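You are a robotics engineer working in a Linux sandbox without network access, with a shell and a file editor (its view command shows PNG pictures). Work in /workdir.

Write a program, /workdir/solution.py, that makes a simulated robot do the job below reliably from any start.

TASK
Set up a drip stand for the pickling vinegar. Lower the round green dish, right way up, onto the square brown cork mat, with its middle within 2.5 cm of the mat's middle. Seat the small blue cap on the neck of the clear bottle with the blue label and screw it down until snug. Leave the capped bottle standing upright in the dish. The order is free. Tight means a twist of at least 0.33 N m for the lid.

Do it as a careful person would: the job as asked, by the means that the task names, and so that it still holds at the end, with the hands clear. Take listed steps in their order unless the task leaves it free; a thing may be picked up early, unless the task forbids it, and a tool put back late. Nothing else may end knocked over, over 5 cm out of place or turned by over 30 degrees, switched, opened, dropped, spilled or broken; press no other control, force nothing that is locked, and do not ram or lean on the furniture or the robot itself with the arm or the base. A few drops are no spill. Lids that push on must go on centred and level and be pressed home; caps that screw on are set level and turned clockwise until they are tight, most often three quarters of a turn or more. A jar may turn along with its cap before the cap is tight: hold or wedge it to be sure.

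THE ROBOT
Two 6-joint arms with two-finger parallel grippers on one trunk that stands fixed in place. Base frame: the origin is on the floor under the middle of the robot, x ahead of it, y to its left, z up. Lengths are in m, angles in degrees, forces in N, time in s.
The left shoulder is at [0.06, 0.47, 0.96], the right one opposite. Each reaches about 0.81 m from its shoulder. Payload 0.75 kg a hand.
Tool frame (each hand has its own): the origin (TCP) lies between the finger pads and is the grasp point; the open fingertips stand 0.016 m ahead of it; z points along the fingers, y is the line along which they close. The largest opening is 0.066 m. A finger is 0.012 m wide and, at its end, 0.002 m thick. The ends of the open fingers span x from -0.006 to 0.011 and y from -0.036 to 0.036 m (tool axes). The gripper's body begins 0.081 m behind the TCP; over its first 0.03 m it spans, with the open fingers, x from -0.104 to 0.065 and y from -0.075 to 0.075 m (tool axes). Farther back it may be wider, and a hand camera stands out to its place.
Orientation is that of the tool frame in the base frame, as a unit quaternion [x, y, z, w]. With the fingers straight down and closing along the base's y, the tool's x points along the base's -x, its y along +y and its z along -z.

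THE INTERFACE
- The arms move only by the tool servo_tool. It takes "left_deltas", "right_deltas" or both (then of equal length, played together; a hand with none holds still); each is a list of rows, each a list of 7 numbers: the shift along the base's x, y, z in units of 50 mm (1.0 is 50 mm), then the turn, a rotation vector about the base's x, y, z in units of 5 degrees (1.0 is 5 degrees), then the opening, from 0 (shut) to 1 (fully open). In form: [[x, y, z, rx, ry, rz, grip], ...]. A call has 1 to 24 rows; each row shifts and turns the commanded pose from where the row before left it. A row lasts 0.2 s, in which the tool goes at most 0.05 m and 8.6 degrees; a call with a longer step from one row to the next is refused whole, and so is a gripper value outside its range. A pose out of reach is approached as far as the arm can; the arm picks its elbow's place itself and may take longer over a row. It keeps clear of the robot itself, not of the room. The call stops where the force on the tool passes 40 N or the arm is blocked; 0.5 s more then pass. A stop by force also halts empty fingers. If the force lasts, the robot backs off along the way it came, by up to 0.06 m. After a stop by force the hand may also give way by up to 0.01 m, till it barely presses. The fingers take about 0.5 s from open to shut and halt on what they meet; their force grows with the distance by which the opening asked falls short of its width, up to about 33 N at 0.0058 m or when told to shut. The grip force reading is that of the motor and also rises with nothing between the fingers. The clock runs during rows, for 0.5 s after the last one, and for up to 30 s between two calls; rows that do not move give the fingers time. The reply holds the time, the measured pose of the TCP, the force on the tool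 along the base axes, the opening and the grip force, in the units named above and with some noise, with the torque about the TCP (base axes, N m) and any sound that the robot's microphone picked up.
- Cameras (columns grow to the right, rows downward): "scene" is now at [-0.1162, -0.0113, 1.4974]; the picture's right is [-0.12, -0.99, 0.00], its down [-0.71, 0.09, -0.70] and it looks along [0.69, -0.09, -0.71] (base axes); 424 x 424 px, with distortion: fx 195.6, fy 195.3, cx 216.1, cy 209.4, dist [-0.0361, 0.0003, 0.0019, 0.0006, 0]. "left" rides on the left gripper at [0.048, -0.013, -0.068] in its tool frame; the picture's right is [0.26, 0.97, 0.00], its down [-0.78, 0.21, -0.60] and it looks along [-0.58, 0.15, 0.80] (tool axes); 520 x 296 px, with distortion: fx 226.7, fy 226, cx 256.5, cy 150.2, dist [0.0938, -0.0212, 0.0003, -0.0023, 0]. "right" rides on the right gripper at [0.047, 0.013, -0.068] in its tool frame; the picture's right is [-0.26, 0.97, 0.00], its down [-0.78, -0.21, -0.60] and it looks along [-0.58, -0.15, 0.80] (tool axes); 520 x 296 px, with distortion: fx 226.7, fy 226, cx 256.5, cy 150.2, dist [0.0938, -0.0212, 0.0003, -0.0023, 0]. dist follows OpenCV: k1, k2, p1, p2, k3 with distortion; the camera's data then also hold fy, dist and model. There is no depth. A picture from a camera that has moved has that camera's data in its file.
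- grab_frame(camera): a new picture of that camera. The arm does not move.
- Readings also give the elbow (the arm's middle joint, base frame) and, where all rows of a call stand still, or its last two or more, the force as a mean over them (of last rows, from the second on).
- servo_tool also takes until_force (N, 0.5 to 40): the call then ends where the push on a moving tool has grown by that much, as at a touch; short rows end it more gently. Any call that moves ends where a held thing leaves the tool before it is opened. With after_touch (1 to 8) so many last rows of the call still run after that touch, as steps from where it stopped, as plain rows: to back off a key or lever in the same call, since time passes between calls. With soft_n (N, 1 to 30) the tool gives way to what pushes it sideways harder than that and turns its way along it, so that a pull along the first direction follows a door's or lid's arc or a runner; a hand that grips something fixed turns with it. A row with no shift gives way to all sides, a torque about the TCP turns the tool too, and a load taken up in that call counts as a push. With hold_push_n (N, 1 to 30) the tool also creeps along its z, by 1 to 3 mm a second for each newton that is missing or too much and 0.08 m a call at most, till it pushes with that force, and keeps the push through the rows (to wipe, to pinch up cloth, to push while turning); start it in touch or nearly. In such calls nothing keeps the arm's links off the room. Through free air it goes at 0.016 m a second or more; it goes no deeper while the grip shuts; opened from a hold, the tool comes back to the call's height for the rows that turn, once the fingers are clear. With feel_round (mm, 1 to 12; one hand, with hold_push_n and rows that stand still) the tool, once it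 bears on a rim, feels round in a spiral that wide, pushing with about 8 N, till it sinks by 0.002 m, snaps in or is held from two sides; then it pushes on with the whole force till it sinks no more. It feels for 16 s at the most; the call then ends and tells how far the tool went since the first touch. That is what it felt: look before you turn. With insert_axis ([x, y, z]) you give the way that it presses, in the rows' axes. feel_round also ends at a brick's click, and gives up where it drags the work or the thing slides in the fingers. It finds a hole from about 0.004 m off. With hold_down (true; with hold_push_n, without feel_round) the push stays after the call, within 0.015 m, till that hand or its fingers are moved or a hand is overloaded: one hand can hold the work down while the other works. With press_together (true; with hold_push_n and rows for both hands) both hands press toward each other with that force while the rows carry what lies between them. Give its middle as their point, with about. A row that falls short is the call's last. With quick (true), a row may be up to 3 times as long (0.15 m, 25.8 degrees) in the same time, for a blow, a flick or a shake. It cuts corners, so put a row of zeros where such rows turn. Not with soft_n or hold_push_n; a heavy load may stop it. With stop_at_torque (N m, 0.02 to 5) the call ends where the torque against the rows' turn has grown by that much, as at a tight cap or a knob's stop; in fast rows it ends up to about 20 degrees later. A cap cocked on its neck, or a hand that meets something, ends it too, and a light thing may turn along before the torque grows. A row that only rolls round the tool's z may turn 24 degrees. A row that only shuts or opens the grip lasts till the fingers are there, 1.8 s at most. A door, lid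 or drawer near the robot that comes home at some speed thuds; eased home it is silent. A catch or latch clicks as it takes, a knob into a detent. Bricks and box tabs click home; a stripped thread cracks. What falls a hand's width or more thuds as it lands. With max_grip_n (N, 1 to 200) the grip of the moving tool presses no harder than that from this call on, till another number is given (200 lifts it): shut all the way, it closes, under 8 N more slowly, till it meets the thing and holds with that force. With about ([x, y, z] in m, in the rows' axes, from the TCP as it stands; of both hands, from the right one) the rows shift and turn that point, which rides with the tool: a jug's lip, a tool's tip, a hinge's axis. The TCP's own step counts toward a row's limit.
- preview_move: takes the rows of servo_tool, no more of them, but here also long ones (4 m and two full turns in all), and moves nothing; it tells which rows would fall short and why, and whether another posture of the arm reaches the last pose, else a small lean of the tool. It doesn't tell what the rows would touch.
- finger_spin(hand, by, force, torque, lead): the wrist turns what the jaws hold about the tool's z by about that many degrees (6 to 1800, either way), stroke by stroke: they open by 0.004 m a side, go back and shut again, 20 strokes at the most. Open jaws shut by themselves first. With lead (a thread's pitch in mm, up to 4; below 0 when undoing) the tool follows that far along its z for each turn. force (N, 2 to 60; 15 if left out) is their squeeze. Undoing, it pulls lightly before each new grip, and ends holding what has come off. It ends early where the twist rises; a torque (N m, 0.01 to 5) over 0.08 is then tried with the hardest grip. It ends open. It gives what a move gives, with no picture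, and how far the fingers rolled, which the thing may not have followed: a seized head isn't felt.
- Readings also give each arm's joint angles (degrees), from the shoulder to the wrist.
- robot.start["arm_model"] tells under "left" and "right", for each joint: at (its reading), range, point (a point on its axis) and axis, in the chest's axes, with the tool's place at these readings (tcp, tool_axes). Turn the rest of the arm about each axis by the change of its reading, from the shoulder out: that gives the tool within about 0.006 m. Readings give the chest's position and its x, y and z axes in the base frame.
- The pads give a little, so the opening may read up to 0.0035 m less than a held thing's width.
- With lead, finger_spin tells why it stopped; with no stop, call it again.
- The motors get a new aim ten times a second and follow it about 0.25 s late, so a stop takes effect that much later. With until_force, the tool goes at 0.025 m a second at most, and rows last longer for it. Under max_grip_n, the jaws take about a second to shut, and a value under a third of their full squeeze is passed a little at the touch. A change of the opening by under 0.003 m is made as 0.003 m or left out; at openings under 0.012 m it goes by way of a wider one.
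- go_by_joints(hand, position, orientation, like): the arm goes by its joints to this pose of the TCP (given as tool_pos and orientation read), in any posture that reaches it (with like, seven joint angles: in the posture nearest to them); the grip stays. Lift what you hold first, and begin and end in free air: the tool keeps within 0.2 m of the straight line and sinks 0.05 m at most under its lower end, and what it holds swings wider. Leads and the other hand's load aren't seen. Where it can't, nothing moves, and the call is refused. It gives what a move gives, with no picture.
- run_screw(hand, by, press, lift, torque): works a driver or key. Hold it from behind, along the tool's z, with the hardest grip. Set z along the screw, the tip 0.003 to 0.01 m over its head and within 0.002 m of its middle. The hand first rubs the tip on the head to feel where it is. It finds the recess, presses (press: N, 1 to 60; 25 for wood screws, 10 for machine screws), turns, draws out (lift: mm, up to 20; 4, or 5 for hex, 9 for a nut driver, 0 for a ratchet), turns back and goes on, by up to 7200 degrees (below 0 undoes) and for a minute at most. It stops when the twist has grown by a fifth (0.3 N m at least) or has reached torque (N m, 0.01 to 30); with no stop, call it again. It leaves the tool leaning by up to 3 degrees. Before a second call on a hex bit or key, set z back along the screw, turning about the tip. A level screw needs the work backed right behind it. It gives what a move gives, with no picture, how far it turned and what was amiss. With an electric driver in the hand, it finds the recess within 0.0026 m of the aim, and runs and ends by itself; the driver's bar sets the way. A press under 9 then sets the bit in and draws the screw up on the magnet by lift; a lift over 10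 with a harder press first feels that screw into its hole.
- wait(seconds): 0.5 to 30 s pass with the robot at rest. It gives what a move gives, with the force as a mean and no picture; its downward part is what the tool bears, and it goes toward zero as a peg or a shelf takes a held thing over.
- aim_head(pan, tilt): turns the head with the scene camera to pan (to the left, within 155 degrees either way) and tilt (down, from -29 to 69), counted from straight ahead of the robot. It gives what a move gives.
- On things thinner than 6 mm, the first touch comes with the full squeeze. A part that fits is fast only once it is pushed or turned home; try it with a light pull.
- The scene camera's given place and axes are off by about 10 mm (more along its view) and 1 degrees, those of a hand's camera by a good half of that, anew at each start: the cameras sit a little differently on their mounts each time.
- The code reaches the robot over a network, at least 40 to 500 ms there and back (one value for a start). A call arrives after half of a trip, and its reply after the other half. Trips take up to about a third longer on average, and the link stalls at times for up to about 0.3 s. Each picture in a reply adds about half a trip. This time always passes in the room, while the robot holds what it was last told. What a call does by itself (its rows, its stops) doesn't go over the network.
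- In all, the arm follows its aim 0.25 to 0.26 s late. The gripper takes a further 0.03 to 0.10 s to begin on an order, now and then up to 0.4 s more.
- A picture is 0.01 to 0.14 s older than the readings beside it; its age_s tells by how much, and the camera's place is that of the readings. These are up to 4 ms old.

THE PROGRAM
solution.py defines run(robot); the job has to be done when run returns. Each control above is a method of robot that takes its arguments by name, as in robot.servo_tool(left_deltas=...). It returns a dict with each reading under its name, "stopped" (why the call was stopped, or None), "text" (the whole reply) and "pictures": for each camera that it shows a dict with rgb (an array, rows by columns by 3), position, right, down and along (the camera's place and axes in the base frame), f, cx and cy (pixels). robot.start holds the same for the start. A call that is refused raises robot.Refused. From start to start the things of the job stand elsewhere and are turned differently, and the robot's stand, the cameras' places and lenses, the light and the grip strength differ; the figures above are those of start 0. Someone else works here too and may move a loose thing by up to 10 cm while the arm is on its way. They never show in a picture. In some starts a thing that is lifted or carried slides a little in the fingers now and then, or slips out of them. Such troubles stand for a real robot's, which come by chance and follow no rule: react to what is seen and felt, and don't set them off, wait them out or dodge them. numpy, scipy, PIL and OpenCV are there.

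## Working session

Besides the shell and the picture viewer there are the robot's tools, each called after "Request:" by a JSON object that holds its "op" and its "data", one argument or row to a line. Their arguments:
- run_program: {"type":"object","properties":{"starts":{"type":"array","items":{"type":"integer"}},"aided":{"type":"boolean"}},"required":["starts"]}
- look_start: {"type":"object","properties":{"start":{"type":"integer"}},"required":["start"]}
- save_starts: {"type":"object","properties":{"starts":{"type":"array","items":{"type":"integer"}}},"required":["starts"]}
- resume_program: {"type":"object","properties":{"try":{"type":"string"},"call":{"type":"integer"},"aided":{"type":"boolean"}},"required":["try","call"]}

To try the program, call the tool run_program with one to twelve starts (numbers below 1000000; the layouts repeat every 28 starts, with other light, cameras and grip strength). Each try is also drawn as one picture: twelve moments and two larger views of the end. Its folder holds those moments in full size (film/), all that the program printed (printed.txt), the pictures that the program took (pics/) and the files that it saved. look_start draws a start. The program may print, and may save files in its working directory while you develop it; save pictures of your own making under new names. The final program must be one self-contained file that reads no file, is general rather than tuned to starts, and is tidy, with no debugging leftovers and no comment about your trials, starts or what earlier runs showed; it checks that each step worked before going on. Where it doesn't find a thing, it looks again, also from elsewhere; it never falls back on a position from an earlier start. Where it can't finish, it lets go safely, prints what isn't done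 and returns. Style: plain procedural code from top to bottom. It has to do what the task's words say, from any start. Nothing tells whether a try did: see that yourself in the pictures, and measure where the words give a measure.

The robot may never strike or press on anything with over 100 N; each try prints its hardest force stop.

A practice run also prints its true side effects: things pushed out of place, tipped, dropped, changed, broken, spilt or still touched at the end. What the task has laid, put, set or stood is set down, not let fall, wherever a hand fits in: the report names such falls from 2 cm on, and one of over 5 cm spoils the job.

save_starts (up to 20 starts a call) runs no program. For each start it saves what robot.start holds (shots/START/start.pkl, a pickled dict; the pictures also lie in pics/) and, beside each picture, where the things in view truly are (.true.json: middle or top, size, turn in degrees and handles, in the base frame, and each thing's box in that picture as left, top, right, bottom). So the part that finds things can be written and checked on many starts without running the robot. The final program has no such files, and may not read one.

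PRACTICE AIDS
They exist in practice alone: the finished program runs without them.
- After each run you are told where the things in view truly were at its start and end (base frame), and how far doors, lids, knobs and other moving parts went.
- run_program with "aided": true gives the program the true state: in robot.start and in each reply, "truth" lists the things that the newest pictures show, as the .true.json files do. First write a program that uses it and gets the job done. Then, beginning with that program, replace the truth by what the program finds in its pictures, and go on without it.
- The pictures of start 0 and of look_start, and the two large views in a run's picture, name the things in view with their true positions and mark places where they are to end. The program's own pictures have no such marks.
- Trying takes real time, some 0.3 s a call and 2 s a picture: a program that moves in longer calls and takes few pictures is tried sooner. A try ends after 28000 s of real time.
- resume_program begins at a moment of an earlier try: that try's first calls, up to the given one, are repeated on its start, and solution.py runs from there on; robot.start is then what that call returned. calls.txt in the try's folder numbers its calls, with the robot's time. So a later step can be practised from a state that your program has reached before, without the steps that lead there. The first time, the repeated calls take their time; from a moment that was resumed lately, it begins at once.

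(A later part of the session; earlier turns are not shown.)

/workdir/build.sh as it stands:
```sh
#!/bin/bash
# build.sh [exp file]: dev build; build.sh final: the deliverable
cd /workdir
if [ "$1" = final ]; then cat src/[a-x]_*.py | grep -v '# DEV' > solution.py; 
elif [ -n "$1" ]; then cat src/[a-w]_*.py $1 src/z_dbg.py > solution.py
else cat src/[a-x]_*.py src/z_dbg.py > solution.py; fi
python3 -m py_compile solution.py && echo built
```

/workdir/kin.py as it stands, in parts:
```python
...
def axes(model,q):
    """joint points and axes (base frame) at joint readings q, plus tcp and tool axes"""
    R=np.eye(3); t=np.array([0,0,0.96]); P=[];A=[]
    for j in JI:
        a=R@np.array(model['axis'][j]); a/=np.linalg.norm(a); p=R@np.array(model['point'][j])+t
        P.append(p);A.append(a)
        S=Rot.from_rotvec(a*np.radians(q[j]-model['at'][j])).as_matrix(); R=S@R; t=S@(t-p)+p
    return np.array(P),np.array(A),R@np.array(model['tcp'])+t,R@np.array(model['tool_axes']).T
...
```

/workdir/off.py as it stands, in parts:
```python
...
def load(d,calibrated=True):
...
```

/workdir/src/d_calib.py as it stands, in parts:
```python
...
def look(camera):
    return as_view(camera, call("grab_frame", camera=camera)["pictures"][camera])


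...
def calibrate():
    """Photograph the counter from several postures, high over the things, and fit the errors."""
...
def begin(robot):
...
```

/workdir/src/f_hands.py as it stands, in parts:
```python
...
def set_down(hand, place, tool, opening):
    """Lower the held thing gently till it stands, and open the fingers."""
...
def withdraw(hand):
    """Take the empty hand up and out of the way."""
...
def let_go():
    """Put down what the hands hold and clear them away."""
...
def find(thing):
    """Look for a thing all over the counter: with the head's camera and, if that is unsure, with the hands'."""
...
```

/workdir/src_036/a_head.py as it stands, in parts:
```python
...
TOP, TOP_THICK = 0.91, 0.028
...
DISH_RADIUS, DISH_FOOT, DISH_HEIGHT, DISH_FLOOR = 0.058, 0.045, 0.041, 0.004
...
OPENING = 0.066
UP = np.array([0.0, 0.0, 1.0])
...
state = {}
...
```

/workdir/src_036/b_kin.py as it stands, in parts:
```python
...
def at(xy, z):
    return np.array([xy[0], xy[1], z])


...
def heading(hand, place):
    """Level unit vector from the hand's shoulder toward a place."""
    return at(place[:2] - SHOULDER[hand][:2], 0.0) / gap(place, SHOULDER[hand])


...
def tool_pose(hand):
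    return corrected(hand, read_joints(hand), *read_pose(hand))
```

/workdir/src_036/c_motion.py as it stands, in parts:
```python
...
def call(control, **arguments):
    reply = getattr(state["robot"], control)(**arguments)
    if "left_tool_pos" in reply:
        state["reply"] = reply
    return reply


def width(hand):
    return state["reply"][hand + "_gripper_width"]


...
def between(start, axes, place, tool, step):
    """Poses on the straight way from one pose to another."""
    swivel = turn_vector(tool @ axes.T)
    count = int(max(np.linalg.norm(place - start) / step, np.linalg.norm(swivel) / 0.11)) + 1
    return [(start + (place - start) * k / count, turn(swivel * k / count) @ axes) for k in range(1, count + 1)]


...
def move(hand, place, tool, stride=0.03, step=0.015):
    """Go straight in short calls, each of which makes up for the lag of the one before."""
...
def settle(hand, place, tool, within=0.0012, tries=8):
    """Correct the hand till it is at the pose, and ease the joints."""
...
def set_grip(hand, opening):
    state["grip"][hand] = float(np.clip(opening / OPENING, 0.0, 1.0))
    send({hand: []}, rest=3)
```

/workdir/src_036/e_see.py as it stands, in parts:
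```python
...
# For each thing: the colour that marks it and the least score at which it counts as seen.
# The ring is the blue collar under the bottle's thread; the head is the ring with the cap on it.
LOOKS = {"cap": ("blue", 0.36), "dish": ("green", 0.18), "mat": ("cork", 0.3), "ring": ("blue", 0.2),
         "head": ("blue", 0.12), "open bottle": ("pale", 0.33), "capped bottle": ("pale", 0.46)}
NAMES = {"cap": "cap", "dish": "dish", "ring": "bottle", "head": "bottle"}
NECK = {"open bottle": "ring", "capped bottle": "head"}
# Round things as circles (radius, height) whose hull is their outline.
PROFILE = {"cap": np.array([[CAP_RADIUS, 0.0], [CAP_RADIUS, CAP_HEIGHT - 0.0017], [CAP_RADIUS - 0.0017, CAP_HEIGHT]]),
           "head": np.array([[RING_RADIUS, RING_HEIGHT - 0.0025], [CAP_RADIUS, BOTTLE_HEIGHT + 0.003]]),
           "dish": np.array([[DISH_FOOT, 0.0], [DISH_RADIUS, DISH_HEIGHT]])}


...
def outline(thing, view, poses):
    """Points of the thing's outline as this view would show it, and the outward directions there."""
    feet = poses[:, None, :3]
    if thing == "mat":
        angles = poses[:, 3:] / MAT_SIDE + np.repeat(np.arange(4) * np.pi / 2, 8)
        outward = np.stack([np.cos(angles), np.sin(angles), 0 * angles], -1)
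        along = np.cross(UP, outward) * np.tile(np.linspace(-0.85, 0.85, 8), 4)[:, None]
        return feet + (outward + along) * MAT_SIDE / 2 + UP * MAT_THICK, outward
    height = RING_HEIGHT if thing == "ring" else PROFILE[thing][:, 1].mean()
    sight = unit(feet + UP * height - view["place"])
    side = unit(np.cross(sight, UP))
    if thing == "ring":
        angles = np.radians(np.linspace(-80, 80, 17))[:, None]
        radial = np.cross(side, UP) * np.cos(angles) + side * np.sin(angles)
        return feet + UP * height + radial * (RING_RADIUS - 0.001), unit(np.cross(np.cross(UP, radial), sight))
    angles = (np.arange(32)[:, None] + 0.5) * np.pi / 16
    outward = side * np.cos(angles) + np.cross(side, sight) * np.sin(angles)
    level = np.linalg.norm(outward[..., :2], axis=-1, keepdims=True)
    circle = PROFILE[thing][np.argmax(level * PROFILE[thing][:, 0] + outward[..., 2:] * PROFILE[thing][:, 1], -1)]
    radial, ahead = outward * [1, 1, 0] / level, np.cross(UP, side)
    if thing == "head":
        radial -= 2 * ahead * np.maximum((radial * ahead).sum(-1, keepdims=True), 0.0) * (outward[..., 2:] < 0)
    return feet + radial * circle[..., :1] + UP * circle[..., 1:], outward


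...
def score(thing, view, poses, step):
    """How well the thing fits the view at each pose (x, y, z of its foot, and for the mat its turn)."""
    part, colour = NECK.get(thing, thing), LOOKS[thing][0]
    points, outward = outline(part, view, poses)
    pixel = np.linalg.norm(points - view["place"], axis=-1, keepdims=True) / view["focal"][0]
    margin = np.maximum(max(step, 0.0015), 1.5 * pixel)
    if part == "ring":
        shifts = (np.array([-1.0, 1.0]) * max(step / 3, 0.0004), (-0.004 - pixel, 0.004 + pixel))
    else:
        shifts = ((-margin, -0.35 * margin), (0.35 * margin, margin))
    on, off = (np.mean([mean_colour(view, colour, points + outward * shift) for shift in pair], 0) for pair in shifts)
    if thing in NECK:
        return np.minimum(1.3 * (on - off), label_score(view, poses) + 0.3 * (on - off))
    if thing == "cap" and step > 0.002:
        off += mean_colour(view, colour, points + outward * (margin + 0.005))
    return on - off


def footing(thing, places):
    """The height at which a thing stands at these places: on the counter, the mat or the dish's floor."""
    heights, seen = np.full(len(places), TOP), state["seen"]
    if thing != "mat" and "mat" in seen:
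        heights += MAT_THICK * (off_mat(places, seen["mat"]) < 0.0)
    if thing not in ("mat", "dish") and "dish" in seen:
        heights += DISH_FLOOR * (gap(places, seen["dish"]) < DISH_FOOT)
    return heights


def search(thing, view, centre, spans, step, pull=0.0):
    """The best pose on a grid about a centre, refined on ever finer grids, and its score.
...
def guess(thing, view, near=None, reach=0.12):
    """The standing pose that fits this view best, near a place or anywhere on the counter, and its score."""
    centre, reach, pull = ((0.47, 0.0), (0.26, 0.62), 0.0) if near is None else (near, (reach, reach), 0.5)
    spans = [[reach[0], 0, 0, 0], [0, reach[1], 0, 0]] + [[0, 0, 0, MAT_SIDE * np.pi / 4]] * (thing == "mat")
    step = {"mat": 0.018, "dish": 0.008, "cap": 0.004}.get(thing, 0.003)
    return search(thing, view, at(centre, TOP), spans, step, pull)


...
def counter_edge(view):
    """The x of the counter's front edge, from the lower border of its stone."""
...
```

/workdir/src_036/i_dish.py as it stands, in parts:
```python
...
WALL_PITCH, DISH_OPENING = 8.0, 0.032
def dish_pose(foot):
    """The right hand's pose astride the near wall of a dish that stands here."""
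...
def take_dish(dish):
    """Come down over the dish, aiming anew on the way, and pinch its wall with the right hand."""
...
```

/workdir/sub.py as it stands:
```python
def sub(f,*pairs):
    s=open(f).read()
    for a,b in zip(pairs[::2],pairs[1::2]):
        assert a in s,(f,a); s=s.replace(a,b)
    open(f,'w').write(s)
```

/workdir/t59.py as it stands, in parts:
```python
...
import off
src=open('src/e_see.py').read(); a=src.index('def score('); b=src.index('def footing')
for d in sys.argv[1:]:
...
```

```bash
cd /workdir; cat > /tmp/e.py <<'EOF'
import sys; sys.path.insert(0,'/workdir')
from sub import sub
sub('src/e_see.py',
'''# The ring is the blue collar under the bottle's thread; the head is the ring with the cap on it.
LOOKS = {"cap": ("blue", 0.36), "dish": ("green", 0.18), "mat": ("cork", 0.3), "ring": ("blue", 0.2),
         "head": ("blue", 0.12), "open bottle": ("pale", 0.33), "capped bottle": ("pale", 0.46)}
NAMES = {"cap": "cap", "dish": "dish", "ring": "bottle", "head": "bottle"}
''','''# The ring is the blue collar under the bottle's thread; the head is the ring with the cap on it; the rim is the dish's.
LOOKS = {"cap": ("blue", 0.36), "dish": ("green", 0.18), "rim": ("green", 0.18), "mat": ("cork", 0.3),
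         "ring": ("blue", 0.2), "head": ("blue", 0.12), "open bottle": ("pale", 0.33), "capped bottle": ("pale", 0.46)}
NAMES = {"cap": "cap", "rim": "dish", "ring": "bottle", "head": "bottle"}
''',
'''           "dish": np.array([[DISH_FOOT, 0.0], [DISH_RADIUS, DISH_HEIGHT]])}
''','''           "dish": np.array([[DISH_FOOT, 0.0], [DISH_RADIUS, DISH_HEIGHT]]),
           "rim": np.array([[DISH_RADIUS + 0.002, DISH_HEIGHT]])}
''',
'''    return feet + radial * circle[..., :1] + UP * circle[..., 1:], outward
''','''    tilt = poses[:, None, 3:] * (radial @ heading("right", poses[0]))[..., None]
    return feet + radial * circle[..., :1] + UP * (circle[..., 1:] + tilt), outward
''',
'''if thing not in ("mat", "dish") and "dish" in seen:''','''if thing not in ("mat", "dish", "rim") and "dish" in seen:''',
'''{"mat": 0.018, "dish": 0.008, "cap": 0.004}''','''{"mat": 0.018, "dish": 0.008, "rim": 0.006, "cap": 0.004}''')
EOF
python3 /tmp/e.py; cat > t76.py <<'EOF'
from off import *
free,held=pickle.load(open('/tmp/dishdata.pkl','rb'))
state.update(seen={},balance=None)
def ev(thing):
    out={}
    for r in free:
        c=np.array(r['o']['centre']); 
        if c[2]>.932: continue
        h=round((r['p'][2]-.942)/.02)*20
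        if h>80 or h<0: continue
        p,f=guess(thing,r['v'],c+[.01,-.005,0]); w=heading('right',c)
        out.setdefault(h,[]).append([(p[:3]-c)@w*1e3,(p[:3]-c)@np.cross(UP,w)*1e3,f])
    for h in sorted(out):
        a=np.array(out[h]); print(' h',h,len(a),'mean',np.round(a.mean(0),2),'sd',np.round(a.std(0),2),'max',np.round(abs(a[:,:2]).max(0),1),'minfit %.2f'%a[:,2].min())
print('dish'); ev('dish')
for R in (.059,.06,.061):
    PROFILE['rim'][0,0]=R; print(R); ev('rim')
EOF
time python3 t76.py
```

```text
dish
 h 0 59 mean [-2.24  5.85  0.19] sd [ 6.09 11.74  0.04] max [26.  41.9] minfit 0.10
 h 20 43 mean [0.06 3.25 0.25] sd [5.27 7.23 0.07] max [14.9 35.9] minfit 0.14
 h 40 73 mean [1.05 0.2  0.28] sd [5.31 3.51 0.04] max [11.6 18.7] minfit 0.18
 h 60 12 mean [ 2.37 -0.03  0.32] sd [2.64 1.89 0.06] max [6.6 3.5] minfit 0.25
 h 80 10 mean [0.04 1.9  0.29] sd [4.05 3.51 0.04] max [6.2 7. ] minfit 0.25
0.059
 h 0 59 mean [-0.77  2.69  0.27] sd [7.84 8.71 0.05] max [47.6 34.8] minfit 0.11
 h 20 43 mean [1.16 0.86 0.36] sd [6.21 6.8  0.11] max [30.  28.1] minfit 0.17
 h 40 73 mean [0.54 0.47 0.41] sd [3.78 2.49 0.07] max [7.7 5.9] minfit 0.26
 h 60 12 mean [ 1.89 -0.46  0.48] sd [3.2  1.57 0.03] max [7.2 3.1] minfit 0.45
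 h 80 10 mean [-0.44  1.59  0.47] sd [4.31 2.82 0.05] max [7.3 5.5] minfit 0.41
0.06
 h 0 59 mean [0.49 3.48 0.25] sd [11.41  9.63  0.06] max [53.9 39.2] minfit 0.12
 h 20 43 mean [0.23 2.09 0.33] sd [5.35 6.75 0.09] max [25.8 35. ] minfit 0.15
 h 40 73 mean [0.8  0.66 0.42] sd [3.45 2.62 0.09] max [8.  6.9] minfit 0.26
 h 60 12 mean [ 2.37 -0.7   0.46] sd [3.38 1.9  0.09] max [8.7 3.7] minfit 0.28
 h 80 10 mean [0.16 1.07 0.48] sd [4.36 2.63 0.1 ] max [7.7 5.7] minfit 0.31
0.061
 h 0 59 mean [-0.53  6.91  0.23] sd [ 8.78 13.77  0.06] max [34.1 41.2] minfit 0.14
 h 20 43 mean [1.26 1.14 0.28] sd [6.24 7.17 0.06] max [28.6 30.2] minfit 0.16
 h 40 73 mean [0.62 0.87 0.33] sd [4.33 3.16 0.08] max [17.4  8.7] minfit 0.15
 h 60 12 mean [ 3.21 -1.27  0.34] sd [3.81 2.22 0.06] max [10.   4.3] minfit 0.25
 h 80 10 mean [0.76 0.5  0.38] sd [4.01 2.97 0.09] max [7.4 4.7] minfit 0.27
real	0m17.785s
user	0m14.465s
sys	0m3.503s
```

```bash
cd /workdir; cat > /tmp/e.py <<'EOF'
import sys; sys.path.insert(0,'/workdir')
from sub import sub
sub('src/e_see.py','''[[DISH_RADIUS + 0.002, DISH_HEIGHT]]''','''[[DISH_RADIUS + 0.0015, DISH_HEIGHT]]''',
'''    margin = np.maximum(max(step, 0.0015), 1.5 * pixel)
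''','''    margin = np.maximum(max(step, RIM_MARGIN if part == "rim" else 0.0015), 1.5 * pixel)
''')
EOF
python3 /tmp/e.py; cat > t76.py <<'EOF'
from off import *
free,held=pickle.load(open('/tmp/dishdata.pkl','rb'))
state.update(seen={},balance=None)
def ev(thing):
    out={}
    for r in free:
        c=np.array(r['o']['centre']); 
        if c[2]>.932: continue
        h=round((r['p'][2]-.942)/.02)*20
        if h>80 or h<0: continue
        p,f=guess(thing,r['v'],c+[.002,-.002,0],.12 if h>20 else .02); w=heading('right',c)
        out.setdefault(h,[]).append([(p[:3]-c)@w*1e3,(p[:3]-c)@np.cross(UP,w)*1e3,f])
    for h in sorted(out):
        a=np.array(out[h]); print(' h',h,len(a),'mean',np.round(a.mean(0),2),'sd',np.round(a.std(0),2),'max',np.round(abs(a[:,:2]).max(0),1),'minfit %.2f'%a[:,2].min())
def hv(verbose=False):
    E=[]
    for g in held:
        v0=g[0]['v']; foot=at(g[0]['o']['centre'],TOP); first=None; row=[]
        for r in g:
            if r['w']<.001: break
            v=dict(r['v'],place=v0['place'],axes=v0['axes'])
            spans=np.r_[np.c_[[UP*.03,g[0]['T'][:,1]*.005],np.zeros(2)],[[0,0,0,.012]]]
            pose,fit=search('rim',v,foot-UP*.02,spans,.002)
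            low=pose[2]-abs(pose[3]); first=first or (low,fit)
            rise=r['p'][2]-g[0]['p'][2]; tl=np.sin(np.radians(r['o']['tilt']))
            true=rise-(r['o']['centre'][2]-.9305-.058*tl)
            row.append((true*1e3,(first[0]-low)*1e3,fit/first[1],fit)); 
        E+=row
        if verbose: print(g[0]['run'],'f0 %.2f'%first[1],' '.join('%.0f/%.0f/%.1f'%x[:3] for x in row))
    E=np.array(E); e=E[:,1]-E[:,0]; print(' held err',np.round(np.percentile(e,[0,2,10,50,90,98,100]),1),'min ratio',E[:,2].min().round(2))
for RIM_MARGIN in (.003,.0045):
    print(RIM_MARGIN); ev('rim'); hv(RIM_MARGIN==.003)
EOF
time python3 t76.py
```

```text
0.003Traceback (most recent call last):
  File "/workdir/t76.py", line 32, in <module>
    print(RIM_MARGIN); ev('rim'); hv(RIM_MARGIN==.003)
                       ~~^^^^^^^
  File "/workdir/t76.py", line 11, in ev
    p,f=guess(thing,r['v'],c+[.002,-.002,0],.12 if h>20 else .02); w=heading('right',c)
        ~~~~~^^^^^^^^^^^^^^^^^^^^^^^^^^^^^^^^^^^^^^^^^^^^^^^^^^^^
  File "src/e_see.py", line 135, in guess
    return search(thing, view, at(centre, TOP), spans, step, pull)
  File "/workdir/off.py", line 6, in search
    r=_search(*a,**k); state['fit']=r[1]; return r
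  File "src/e_see.py", line 124, in search
    scores = np.concatenate([score(thing, view, part, step) for part in parts])
                             ~~~~~^^^^^^^^^^^^^^^^^^^^^^^^^
  File "src/e_see.py", line 87, in score
    margin = np.maximum(max(step, RIM_MARGIN if part == "rim" else 0.0015), 1.5 * pixel)
                                  ^^^^^^^^^^
NameError: name 'RIM_MARGIN' is not defined

real	0m0.634s
user	0m0.521s
sys	0m0.289s
```

```bash
cd /workdir; sed -i 's/^from off import \*/exec(open("off.py").read())/' t76.py; time python3 t76.py
```

```text
0.003
 h 0 59 mean [0.47 1.54 0.34] sd [4.4  6.55 0.06] max [17.5 30. ] minfit 0.13
 h 20 43 mean [1.33 1.16 0.45] sd [5.81 6.61 0.13] max [27.9 28.6] minfit 0.22
 h 40 73 mean [0.86 0.47 0.56] sd [3.98 2.48 0.09] max [8.2 6.3] minfit 0.33
 h 60 12 mean [ 2.21 -0.4   0.65] sd [3.33 1.7  0.06] max [8.  3.6] minfit 0.59
 h 80 10 mean [-0.1   1.39  0.67] sd [4.38 2.85 0.06] max [7.7 5.8] minfit 0.59
039_start140 f0 0.27 0/0/1.0 8/21/1.1 5/24/1.2 6/1/1.5 7/3/1.4 7/-2/1.4 7/-1/1.4 7/-2/1.4 8/7/1.5 8/-2/1.4 7/-2/1.5 7/-2/1.4 8/-2/1.5 8/7/1.4 3/6/1.4 3/6/1.4
039_start145 f0 0.34 0/0/1.0 6/0/1.1 3/3/1.1 4/2/1.1 4/3/1.1 6/2/1.0 5/1/0.9 6/1/0.9 5/-1/0.8 6/-3/0.8 5/-2/0.8 2/0/0.8 0/-1/0.9 0/-3/0.8
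039_start147 f0 0.21 0/0/1.0 7/1/1.0 6/-2/0.9 4/7/0.8 6/7/0.8 5/6/1.0 5/-19/0.8 6/-35/0.9 6/-33/0.8 6/-35/0.9 5/11/0.8 3/4/1.3 2/3/1.5 2/3/1.6
039_start148 f0 0.27 0/0/1.0 7/1/1.2 4/7/1.0 0/1/1.0 -0/9/1.1 0/1/1.1 1/9/1.1 -0/6/1.1 1/4/1.1 0/8/1.1 -0/8/1.1 0/1/1.2 0/6/1.1 -1/7/1.0 1/2/1.1
040_start1 f0 0.28 0/0/1.0 7/-3/0.9 4/1/0.9 4/5/1.0 21/4/0.9 28/-14/0.9 28/-14/0.8 29/-8/0.8 28/-14/0.9 30/-14/0.9 29/4/1.0 22/-8/0.9 20/1/0.9 19/-9/0.8 17/-9/0.8 16/11/0.8 16/-2/0.8
040_start1 f0 0.31 0/0/1.0 5/8/1.0 4/1/0.9 5/5/0.9 13/3/0.7 17/7/1.0 43/9/1.4
040_start1 f0 0.29 0/0/1.0 6/5/1.0 6/5/1.0 6/5/1.1 26/2/0.8 39/4/1.4 42/9/1.4 39/5/1.4 41/1/1.4 39/4/1.4 28/8/0.9 26/9/1.0 25/8/1.1 22/8/1.0 18/0/0.7 17/-1/0.7 17/9/0.8
040_start2 f0 0.36 0/0/1.0 7/-1/0.9 6/0/0.9 5/3/0.9 21/15/0.9 39/18/0.9 45/25/1.1 39/20/1.0 40/19/1.0 37/18/0.9 29/8/0.8 22/21/1.0 22/19/0.9 22/21/0.9 22/19/0.9
040_start2 f0 0.33 0/0/1.0 6/5/1.0 5/4/1.0 2/7/1.0 4/4/1.0 15/6/1.3 19/7/1.3 19/7/1.4 20/5/1.3 19/7/1.3 21/7/1.3 19/6/1.3 18/3/1.2 15/6/1.2 15/6/1.2 15/8/1.2 15/8/1.2
040_start2 f0 0.32 0/0/1.0 8/1/1.1 4/1/1.2 5/1/1.2
040_start3 f0 0.28 0/0/1.0 6/-0/1.0 4/0/0.9 4/-0/1.0 22/1/1.2 34/-3/1.8
040_start3 f0 0.26 0/0/1.0 5/-10/1.1 4/-6/1.1 4/-6/1.1 14/-6/1.2 37/9/1.7
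040_start3 f0 0.37 0/0/1.0 6/-27/0.6 3/-24/0.5 3/-35/0.6
040_start4 f0 0.27 0/0/1.0 7/-0/1.0 5/-2/1.0 5/-2/1.0 22/2/1.1 37/4/1.4 37/-3/1.7 40/-2/1.6 38/-2/1.7 39/-2/1.6 30/-9/1.1 22/7/1.2 21/-0/1.1 18/1/1.1 17/2/1.0 17/3/1.0
040_start4 f0 0.27 0/0/1.0 6/-6/1.0 4/-6/1.0 4/-6/1.0 12/-1/1.1 17/-7/1.1 17/-7/1.0 17/-7/1.0 17/-7/1.0 19/-7/1.0 19/-6/1.0 17/-5/1.0 13/-1/1.0 12/-1/1.0 13/0/1.0 13/-0/1.0
040_start4 f0 0.25 0/0/1.0 7/-2/1.0 4/-4/1.1 5/-4/1.1
040_start6 f0 0.23 0/0/1.0 6/5/1.1 4/-3/1.1 4/4/1.1 21/9/1.3 32/-5/1.2 33/21/1.2 33/15/1.2 33/19/1.2 35/15/1.2 27/-9/1.2 23/1/1.2 21/4/1.2 20/2/1.3 18/9/1.4 17/16/1.4 17/18/1.4
040_start6 f0 0.23 0/0/1.0 5/0/1.1 4/3/1.0 4/-1/1.0 12/1/1.1 18/17/1.2 16/1/1.1 16/23/1.3 17/1/1.1 18/24/1.3 17/17/1.2 17/15/1.1 13/8/1.0 12/1/1.1 12/-17/1.1 12/1/1.2 12/-15/1.0
040_start6 f0 0.20 0/0/1.0 6/-4/1.0 4/1/1.1 4/-7/1.2 5/-11/1.1 4/-7/1.1
040_start8 f0 0.23 0/0/1.0 6/14/1.1 5/19/1.4 4/16/1.3 5/18/1.3 5/14/1.3 20/15/1.8 28/17/1.9 27/16/2.0 28/17/1.9 28/17/2.0 29/17/1.8 27/12/1.8 20/8/1.8 21/10/1.8 21/11/1.9 20/9/1.8
040_start8 f0 0.28 0/0/1.0 7/2/1.0 4/-0/1.0 5/3/1.0 6/2/1.0 6/-0/1.0 13/2/1.1 19/18/1.2 16/16/1.3 18/13/1.3 17/6/1.2 18/16/1.3 19/16/1.3 17/16/1.3 15/5/1.1 13/5/1.1 13/4/1.1 13/4/1.1 13/4/1.1
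040_start8 f0 0.29 0/0/1.0 7/-0/1.0 5/-1/1.1 4/-1/1.1 4/-1/1.1 4/-1/1.1 24/-9/1.6 39/2/1.5 46/16/1.5 36/4/1.5 39/7/1.5 37/1/1.5 32/1/1.5 24/-12/1.6 24/-12/1.6 24/-9/1.5 24/-10/1.5
 held err [-43.4 -40.8 -33.3  -8.5   1.2   9.   19.1] min ratio 0.55
0.0045
 h 0 59 mean [0.14 1.55 0.37] sd [4.46 6.21 0.06] max [18.9 28.3] minfit 0.17
 h 20 43 mean [0.94 1.22 0.51] sd [4.7  6.78 0.14] max [21.4 29.8] minfit 0.25
 h 40 73 mean [0.76 0.72 0.63] sd [3.86 2.44 0.09] max [8.6 6. ] minfit 0.35
 h 60 12 mean [ 1.9  -0.47  0.73] sd [3.27 1.75 0.07] max [7.7 3.4] minfit 0.65
 h 80 10 mean [-0.13  1.48  0.75] sd [4.21 2.86 0.07] max [7.  5.9] minfit 0.65
 held err [-44.3 -39.6 -36.  -10.1   0.3   3.5   7.8] min ratio 0.58
real	0m38.785s
user	0m30.194s
sys	0m8.731s
```

```bash
cd /workdir; cat > /tmp/e.py <<'EOF'
import sys; sys.path.insert(0,'/workdir')
from sub import sub
sub('src/e_see.py','''RIM_MARGIN if part == "rim" else 0.0015''','''0.004 if part == "rim" else 0.0015''',
'''    tilt = poses[:, None, 3:] * (radial @ heading("right", poses[0]))[..., None]
    return feet + radial * circle[..., :1] + UP * (circle[..., 1:] + tilt), outward
''','''    return feet + radial * circle[..., :1] + UP * circle[..., 1:], outward
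''','''NAMES = {"cap": "cap", "rim": "dish",''','''NAMES = {"cap": "cap", "dish": "dish",''')
EOF
python3 /tmp/e.py
cat > exp9.py <<'EOF'
def run(robot):
    begin(robot); calibrate()
    state["edge"] = counter_edge(look("scene"))
    home = find('dish'); mat = find('mat')
    for h, goal in ((0.0, mat[:3] + UP * .006), (0.018, home), (0.012, mat[:3] + UP * .006)):
        try:
            dish = find("dish"); take_dish(dish)
            start, tool = tool_pose('right')
            if h:
                move('right', start + UP * h, tool); settle('right', start + UP * h, tool, 0.001, 3)
                call('servo_tool', right_deltas=[[0] * 6 + [0.012 / OPENING]] * 2); set_grip('right', 0.0)
            state['held']['right']['least'] = -1
            top = at(start, start[2] + 0.04)
            move('right', top, tool); place, axes = dish_pose(goal)
            for spot, turned in between(top, tool, at(place, top[2]), axes, 0.035): move('right', spot, turned, .045)
            set_down('right', place + UP * h, axes, DISH_OPENING)
            move("right", place - axes[:, 2] * 0.05 - heading("right", place) * 0.005, axes); withdraw('right')
        except Setback as t:
            print(t); let_go()
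_send0 = send
def send(rows, *a, **k):
    try: return _send0(rows, *a, **k)
    finally:
        if 'right' in rows and width('right') < .012: look('scene')
EOF
./build.sh exp9.py
```

```text
built
```

Request:
{"op": "run_program", "data": {
  "starts": [10,12,13,14,15,17],
  "aided": true
}}

```text
start 10: the program ran to its end; ended at 281 s after 200 calls; force stops 0; side effects: none; picture: runs/041_start10/film.png
truly, at the start (base frame, m): nut dish middle [0.409, -0.317, 0.93], turned 129.0 degrees; cork trivet middle [0.351, -0.102, 0.913], turned -79.0 degrees; condiment bottle middle [0.293, 0.152, 1.026], turned -162.0 degrees; nut dish top [0.409, -0.317, 0.914], turned 129.0 degrees; apple ring middle [0.31, -0.58, 0.913], turned -90.0 degrees; apple ring middle [0.385, -0.58, 0.913], turned -90.0 degrees; popping corn cup middle [0.34, 0.65, 0.94], turned -90.0 degrees; apple ring middle [0.46, -0.58, 0.913], turned -90.0 degrees; lid middle [0.37, 0.27, 0.919], turned -90.0 degrees; popper switch middle [0.463, 0.73, 0.954], turned to 0.0 degrees (shut 0.0, open 60.0); lid middle [0.63, -0.547, 0.999], turned -90.0 degrees; popper hood middle [0.548, 0.769, 1.169], turned to -0.0 degrees (shut 0.0, open 100.0); pint canning jar middle [0.6, -0.317, 0.971], turned -90.0 degrees; screw-top jelly jar middle [0.63, -0.547, 0.956], turned -90.0 degrees; hot air popcorn popper middle [0.549, 0.73, 1.02], turned -90.0 degrees; jar cabinet right drawer middle [0.462, 0.424, 0.755], slid to 0.0 (shut 0.0, open 0.368)
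truly, at the end (base frame, m): nut dish middle [0.354, -0.1, 0.936], turned 142.0 degrees; cork trivet middle [0.355, -0.099, 0.913], turned -79.0 degrees; condiment bottle middle [0.293, 0.152, 1.026], turned -162.0 degrees; nut dish top [0.354, -0.1, 0.92], turned 142.0 degrees; popping corn cup middle [0.34, 0.65, 0.94], turned -90.0 degrees; apple ring middle [0.31, -0.58, 0.913], turned -90.0 degrees; apple ring middle [0.385, -0.58, 0.913], turned -90.0 degrees; lid middle [0.37, 0.27, 0.919], turned -90.0 degrees; apple ring middle [0.46, -0.58, 0.913], turned -90.0 degrees; popper hood middle [0.548, 0.769, 1.169], turned to -0.0 degrees (shut 0.0, open 100.0); popper switch middle [0.463, 0.73, 0.954], turned to 0.0 degrees (shut 0.0, open 60.0); lid middle [0.63, -0.547, 0.999], turned -90.0 degrees; hot air popcorn popper middle [0.549, 0.73, 1.02], turned -90.0 degrees; pint canning jar middle [0.6, -0.317, 0.971], turned -90.0 degrees; screw-top jelly jar middle [0.63, -0.547, 0.956], turned -90.0 degrees
truly, parts that move: popper switch turns from 0 (shut) to 60 (open) degrees: 0 at the start, 0 to 0 on the way, 0 at the end; popper hood turns from 0 (shut) to 100 (open) degrees: -0 at the start, -0 to -0 on the way, -0 at the end; jar cabinet right drawer slides from 0 (shut) to 368 (open) mm: 0 at the start, 0 to 0 on the way, 0 at the end; blind slat turns from 0 (shut) to 72 (open) degrees: 0 at the start, 0 to 0 on the way, 0 at the end; blind slat turns from 0 (shut) to 72 (open) degrees: 0 at the start, 0 to 0 on the way, 0 at the end; blind slat turns from 0 (shut) to 72 (open) degrees: 0 at the start, 0 to 0 on the way, 0 at the end; blind slat turns from 0 (shut) to 72 (open) degrees: 0 at the start, 0 to 0 on the way, 0 at the end; blind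 slat turns from 0 (shut) to 72 (open) degrees: 0 at the start, 0 to 0 on the way, 0 at the end

start 12: the program ran to its end; ended at 207 s after 194 calls; force stops 0; side effects: none; picture: runs/041_start12/film.png
truly, at the start (base frame, m): nut dish middle [0.385, -0.245, 0.93], turned 155.0 degrees; cork trivet middle [0.426, -0.049, 0.913], turned 90.0 degrees; condiment bottle middle [0.382, 0.153, 1.026], turned 132.0 degrees; nut dish top [0.385, -0.245, 0.914], turned 155.0 degrees; apple ring middle [0.31, -0.53, 0.913], turned -90.0 degrees; apple ring middle [0.385, -0.53, 0.913], turned -90.0 degrees; lid middle [0.37, 0.32, 0.919], turned -90.0 degrees; apple ring middle [0.46, -0.53, 0.913], turned -90.0 degrees; popping corn cup middle [0.34, 0.7, 0.94], turned -90.0 degrees; lid middle [0.63, -0.485, 0.999], turned -90.0 degrees; screw-top jelly jar middle [0.63, -0.485, 0.956], turned -90.0 degrees; popper switch middle [0.463, 0.78, 0.954], turned to 0.0 degrees (shut 0.0, open 60.0); pint canning jar middle [0.6, -0.255, 0.971], turned -90.0 degrees; dehydrator top tray middle [0.597, -0.76, 1.077], slid to 0.0 (shut 0.0, open 0.19); popper hood middle [0.548, 0.819, 1.169], turned to -0.0 degrees (shut 0.0, open 100.0); jar cabinet right drawer middle [0.462, 0.474, 0.755], slid to 0.0 (shut 0.0, open 0.368)
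truly, at the end (base frame, m): nut dish middle [0.426, -0.048, 0.936], turned 174.0 degrees; cork trivet middle [0.426, -0.048, 0.913], turned 90.0 degrees; condiment bottle middle [0.382, 0.153, 1.026], turned 132.0 degrees; nut dish top [0.426, -0.048, 0.92], turned 174.0 degrees; apple ring middle [0.31, -0.53, 0.913], turned -90.0 degrees; apple ring middle [0.385, -0.53, 0.913], turned -90.0 degrees; lid middle [0.37, 0.32, 0.919], turned -90.0 degrees; popping corn cup middle [0.34, 0.7, 0.94], turned -90.0 degrees; apple ring middle [0.46, -0.53, 0.913], turned -90.0 degrees; lid middle [0.63, -0.485, 0.999], turned -90.0 degrees; popper hood middle [0.548, 0.819, 1.169], turned to -0.0 degrees (shut 0.0, open 100.0); popper switch middle [0.463, 0.78, 0.954], turned to 0.0 degrees (shut 0.0, open 60.0); screw-top jelly jar middle [0.63, -0.485, 0.956], turned -90.0 degrees; dehydrator top tray middle [0.597, -0.76, 1.077], slid to 0.0 (shut 0.0, open 0.19)
truly, parts that move: popper switch turns from 0 (shut) to 60 (open) degrees: 0 at the start, 0 to 0 on the way, 0 at the end; dehydrator top tray slides from 0 (shut) to 190 (open) mm: 0 at the start, 0 to 0 on the way, 0 at the end; popper hood turns from 0 (shut) to 100 (open) degrees: -0 at the start, -0 to -0 on the way, -0 at the end; jar cabinet right drawer slides from 0 (shut) to 368 (open) mm: 0 at the start, 0 to 0 on the way, 0 at the end; window cabinet right drawer slides from 0 (shut) to 368 (open) mm: 0 at the start, 0 to 0 on the way, 0 at the end; dehydrator middle tray slides from 0 (shut) to 190 (open) mm: 0 at the start, 0 to 0 on the way, 0 at the end; blind slat turns from 0 (shut) to 72 (open) degrees: 0 at the start, 0 to 0 on the way, 0 at the end; blind slat turns from 0 (shut)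 to 72 (open) degrees: 0 at the start, 0 to 0 on the way, 0 at the end

start 13: the program ran to its end; ended at 197 s after 208 calls; force stops 0; side effects: none; picture: runs/041_start13/film.png
truly, at the start (base frame, m): nut dish middle [0.363, -0.313, 0.93], turned 80.0 degrees; cork trivet middle [0.444, -0.02, 0.913], turned -90.0 degrees; condiment bottle middle [0.345, 0.185, 1.026], turned -29.0 degrees; nut dish top [0.363, -0.313, 0.914], turned 80.0 degrees; apple ring middle [0.31, -0.58, 0.913], turned -90.0 degrees; apple ring middle [0.385, -0.58, 0.913], turned -90.0 degrees; popping corn cup middle [0.34, 0.65, 0.94], turned -90.0 degrees; apple ring middle [0.46, -0.58, 0.913], turned -90.0 degrees; lid middle [0.37, 0.27, 0.919], turned -90.0 degrees; popper switch middle [0.463, 0.73, 0.954], turned to 0.0 degrees (shut 0.0, open 60.0); hot air popcorn popper middle [0.549, 0.73, 1.02], turned -90.0 degrees; lid middle [0.674, -0.5, 0.999], turned -90.0 degrees; screw-top jelly jar middle [0.674, -0.5, 0.956], turned -90.0 degrees; jar cabinet right drawer middle [0.462, 0.424, 0.755], slid to 0.0 (shut 0.0, open 0.368); window cabinet right drawer middle [0.463, -0.534, 0.756], slid to 0.0 (shut 0.0, open 0.368); pint canning jar middle [0.644, -0.27, 0.971], turned -90.0 degrees
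truly, at the end (base frame, m): nut dish middle [0.441, -0.019, 0.936], turned 103.0 degrees; cork trivet middle [0.446, -0.018, 0.913], turned -90.0 degrees; condiment bottle middle [0.345, 0.185, 1.026], turned -29.0 degrees; nut dish top [0.441, -0.019, 0.92], turned 103.0 degrees; popping corn cup middle [0.34, 0.65, 0.94], turned -90.0 degrees; apple ring middle [0.31, -0.58, 0.913], turned -90.0 degrees; apple ring middle [0.385, -0.58, 0.913], turned -90.0 degrees; lid middle [0.37, 0.27, 0.919], turned -90.0 degrees; apple ring middle [0.46, -0.58, 0.913], turned -90.0 degrees; popper switch middle [0.463, 0.73, 0.954], turned to 0.0 degrees (shut 0.0, open 60.0); hot air popcorn popper middle [0.549, 0.73, 1.02], turned -90.0 degrees; lid middle [0.674, -0.5, 0.999], turned -90.0 degrees
truly, parts that move: popper switch turns from 0 (shut) to 60 (open) degrees: 0 at the start, 0 to 0 on the way, 0 at the end; jar cabinet right drawer slides from 0 (shut) to 368 (open) mm: 0 at the start, 0 to 0 on the way, 0 at the end; window cabinet right drawer slides from 0 (shut) to 368 (open) mm: 0 at the start, 0 to 0 on the way, 0 at the end; popper hood turns from 0 (shut) to 100 (open) degrees: -0 at the start, -0 to -0 on the way, -0 at the end; blind slat turns from 0 (shut) to 72 (open) degrees: 0 at the start, 0 to 0 on the way, 0 at the end; blind slat turns from 0 (shut) to 72 (open) degrees: 0 at the start, 0 to 0 on the way, 0 at the end; blind slat turns from 0 (shut) to 72 (open) degrees: 0 at the start, 0 to 0 on the way, 0 at the end; blind slat turns from 0 (shut) to 72 (open) degrees: 0 at the start, 0 to 0 on the way, 0 at the end

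start 14: the program ran to its end; ended at 198 s after 193 calls; force stops 0; side effects: none; picture: runs/041_start14/film.png
truly, at the start (base frame, m): nut dish middle [0.54, -0.202, 0.93], turned 165.0 degrees; cork trivet middle [0.473, 0.001, 0.913], turned -86.0 degrees; condiment bottle middle [0.599, 0.233, 1.026], turned 104.0 degrees; nut dish top [0.54, -0.202, 0.914], turned 165.0 degrees; apple ring middle [0.41, -0.58, 0.913], turned -90.0 degrees; popping corn cup middle [0.44, 0.65, 0.94], turned -90.0 degrees; apple ring middle [0.485, -0.58, 0.913], turned -90.0 degrees; lid middle [0.47, 0.27, 0.919], turned -90.0 degrees; apple ring middle [0.56, -0.58, 0.913], turned -90.0 degrees
truly, at the end (base frame, m): nut dish middle [0.469, 0.002, 0.936], turned 175.0 degrees; cork trivet middle [0.474, 0.002, 0.913], turned -86.0 degrees; condiment bottle middle [0.599, 0.233, 1.026], turned 104.0 degrees; nut dish top [0.469, 0.002, 0.92], turned 175.0 degrees; popping corn cup middle [0.44, 0.65, 0.94], turned -90.0 degrees; apple ring middle [0.41, -0.58, 0.913], turned -90.0 degrees; apple ring middle [0.485, -0.58, 0.913], turned -90.0 degrees; lid middle [0.47, 0.27, 0.919], turned -90.0 degrees; apple ring middle [0.56, -0.58, 0.913], turned -90.0 degrees; popper switch middle [0.563, 0.73, 0.954], turned to 0.0 degrees (shut 0.0, open 60.0)
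truly, parts that move: jar cabinet right drawer slides from 0 (shut) to 368 (open) mm: 0 at the start, 0 to 0 on the way, 0 at the end; window cabinet right drawer slides from 0 (shut) to 368 (open) mm: 0 at the start, 0 to 0 on the way, 0 at the end; popper hood turns from 0 (shut) to 100 (open) degrees: -0 at the start, -0 to -0 on the way, -0 at the end; popper switch turns from 0 (shut) to 60 (open) degrees: 0 at the start, 0 to 0 on the way, 0 at the end; window cabinet left drawer slides from 0 (shut) to 368 (open) mm: 0 at the start, 0 to 0 on the way, 0 at the end

start 15: the program ran to its end; ended at 247 s after 191 calls; force stops 0; side effects: none; picture: runs/041_start15/film.png
truly, at the start (base frame, m): nut dish middle [0.315, -0.236, 0.93], turned -92.0 degrees; cork trivet middle [0.427, -0.065, 0.913], turned -88.0 degrees; condiment bottle middle [0.405, 0.13, 1.026], turned -19.0 degrees; nut dish top [0.315, -0.236, 0.914], turned -92.0 degrees; apple ring middle [0.31, -0.58, 0.913], turned -90.0 degrees; apple ring middle [0.385, -0.58, 0.913], turned -90.0 degrees; popping corn cup middle [0.34, 0.65, 0.94], turned -90.0 degrees; apple ring middle [0.46, -0.58, 0.913], turned -90.0 degrees; lid middle [0.37, 0.27, 0.919], turned -90.0 degrees; popper switch middle [0.463, 0.73, 0.954], turned to 0.0 degrees (shut 0.0, open 60.0); lid middle [0.63, -0.545, 0.999], turned -90.0 degrees; popper hood middle [0.548, 0.769, 1.169], turned to -0.0 degrees (shut 0.0, open 100.0); pint canning jar middle [0.6, -0.315, 0.971], turned -90.0 degrees; screw-top jelly jar middle [0.63, -0.545, 0.956], turned -90.0 degrees; hot air popcorn popper middle [0.549, 0.73, 1.02], turned -90.0 degrees; jar cabinet right drawer middle [0.462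, 0.424, 0.755], slid to 0.0 (shut 0.0, open 0.368)
truly, at the end (base frame, m): nut dish middle [0.425, -0.062, 0.936], turned -78.0 degrees; cork trivet middle [0.428, -0.064, 0.913], turned -88.0 degrees; condiment bottle middle [0.405, 0.13, 1.026], turned -19.0 degrees; nut dish top [0.425, -0.062, 0.92], turned -78.0 degrees; popping corn cup middle [0.34, 0.65, 0.94], turned -90.0 degrees; apple ring middle [0.31, -0.58, 0.913], turned -90.0 degrees; apple ring middle [0.385, -0.58, 0.913], turned -90.0 degrees; lid middle [0.37, 0.27, 0.919], turned -90.0 degrees; apple ring middle [0.46, -0.58, 0.913], turned -90.0 degrees; popper hood middle [0.548, 0.769, 1.169], turned to -0.0 degrees (shut 0.0, open 100.0); popper switch middle [0.463, 0.73, 0.954], turned to 0.0 degrees (shut 0.0, open 60.0); lid middle [0.63, -0.545, 0.999], turned -90.0 degrees; hot air popcorn popper middle [0.549, 0.73, 1.02], turned -90.0 degrees; pint canning jar middle [0.6, -0.315, 0.971], turned -90.0 degrees; screw-top jelly jar middle [0.63, -0.545, 0.956], turned -90.0 degrees
truly, parts that move: popper switch turns from 0 (shut) to 60 (open) degrees: 0 at the start, 0 to 0 on the way, 0 at the end; popper hood turns from 0 (shut) to 100 (open) degrees: -0 at the start, -0 to -0 on the way, -0 at the end; jar cabinet right drawer slides from 0 (shut) to 368 (open) mm: 0 at the start, 0 to 0 on the way, 0 at the end; window cabinet right drawer slides from 0 (shut) to 368 (open) mm: 0 at the start, 0 to 0 on the way, 0 at the end; blind slat turns from 0 (shut) to 72 (open) degrees: 0 at the start, 0 to 0 on the way, 0 at the end; blind slat turns from 0 (shut) to 72 (open) degrees: 0 at the start, 0 to 0 on the way, 0 at the end; blind slat turns from 0 (shut) to 72 (open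) degrees: 0 at the start, 0 to 0 on the way, 0 at the end; blind slat turns from 0 (shut) to 72 (open) degrees: 0 at the start, 0 to 0 on the way, 0 at the end

start 17: the program ran to its end; ended at 246 s after 201 calls; force stops 0; side effects: none; picture: runs/041_start17/film.png
truly, at the start (base frame, m): nut dish middle [0.45, -0.262, 0.93], turned -139.0 degrees; cork trivet middle [0.419, 0.007, 0.913], turned -94.0 degrees; condiment bottle middle [0.346, 0.167, 1.026], turned 141.0 degrees; nut dish top [0.45, -0.262, 0.914], turned -139.0 degrees; popping corn cup middle [0.39, 0.6, 0.94], turned -90.0 degrees; apple ring middle [0.36, -0.63, 0.913], turned -90.0 degrees; apple ring middle [0.435, -0.63, 0.913], turned -90.0 degrees; apple ring middle [0.51, -0.63, 0.913], turned -90.0 degrees; popper switch middle [0.513, 0.68, 0.954], turned to 0.0 degrees (shut 0.0, open 60.0); lid middle [0.42, 0.22, 0.919], turned -90.0 degrees; popper hood middle [0.598, 0.719, 1.169], turned to -0.0 degrees (shut 0.0, open 100.0); hot air popcorn popper middle [0.599, 0.68, 1.02], turned -90.0 degrees; lid middle [0.68, -0.518, 0.999], turned -90.0 degrees; screw-top jelly jar middle [0.68, -0.518, 0.956], turned -90.0 degrees; pint canning jar middle [0.65, -0.288, 0.971], turned -90.0 degrees
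truly, at the end (base frame, m): nut dish middle [0.421, 0.009, 0.936], turned -109.0 degrees; cork trivet middle [0.422, 0.011, 0.913], turned -94.0 degrees; condiment bottle middle [0.346, 0.167, 1.026], turned 141.0 degrees; nut dish top [0.421, 0.009, 0.92], turned -109.0 degrees; popping corn cup middle [0.39, 0.6, 0.94], turned -90.0 degrees; apple ring middle [0.36, -0.63, 0.913], turned -90.0 degrees; apple ring middle [0.435, -0.63, 0.913], turned -90.0 degrees; popper hood middle [0.598, 0.719, 1.169], turned to -0.0 degrees (shut 0.0, open 100.0); popper switch middle [0.513, 0.68, 0.954], turned to 0.0 degrees (shut 0.0, open 60.0); lid middle [0.42, 0.22, 0.919], turned -90.0 degrees; apple ring middle [0.51, -0.63, 0.913], turned -90.0 degrees; hot air popcorn popper middle [0.599, 0.68, 1.02], turned -90.0 degrees; lid middle [0.68, -0.518, 0.999], turned -90.0 degrees
truly, parts that move: popper switch turns from 0 (shut) to 60 (open) degrees: 0 at the start, 0 to 0 on the way, 0 at the end; popper hood turns from 0 (shut) to 100 (open) degrees: -0 at the start, -0 to -0 on the way, -0 at the end; jar cabinet right drawer slides from 0 (shut) to 368 (open) mm: 0 at the start, 0 to 0 on the way, 0 at the end; window cabinet right drawer slides from 0 (shut) to 368 (open) mm: 0 at the start, 0 to 0 on the way, 0 at the end; window cabinet left drawer slides from 0 (shut) to 368 (open) mm: 0 at the start, 0 to 0 on the way, 0 at the end
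```

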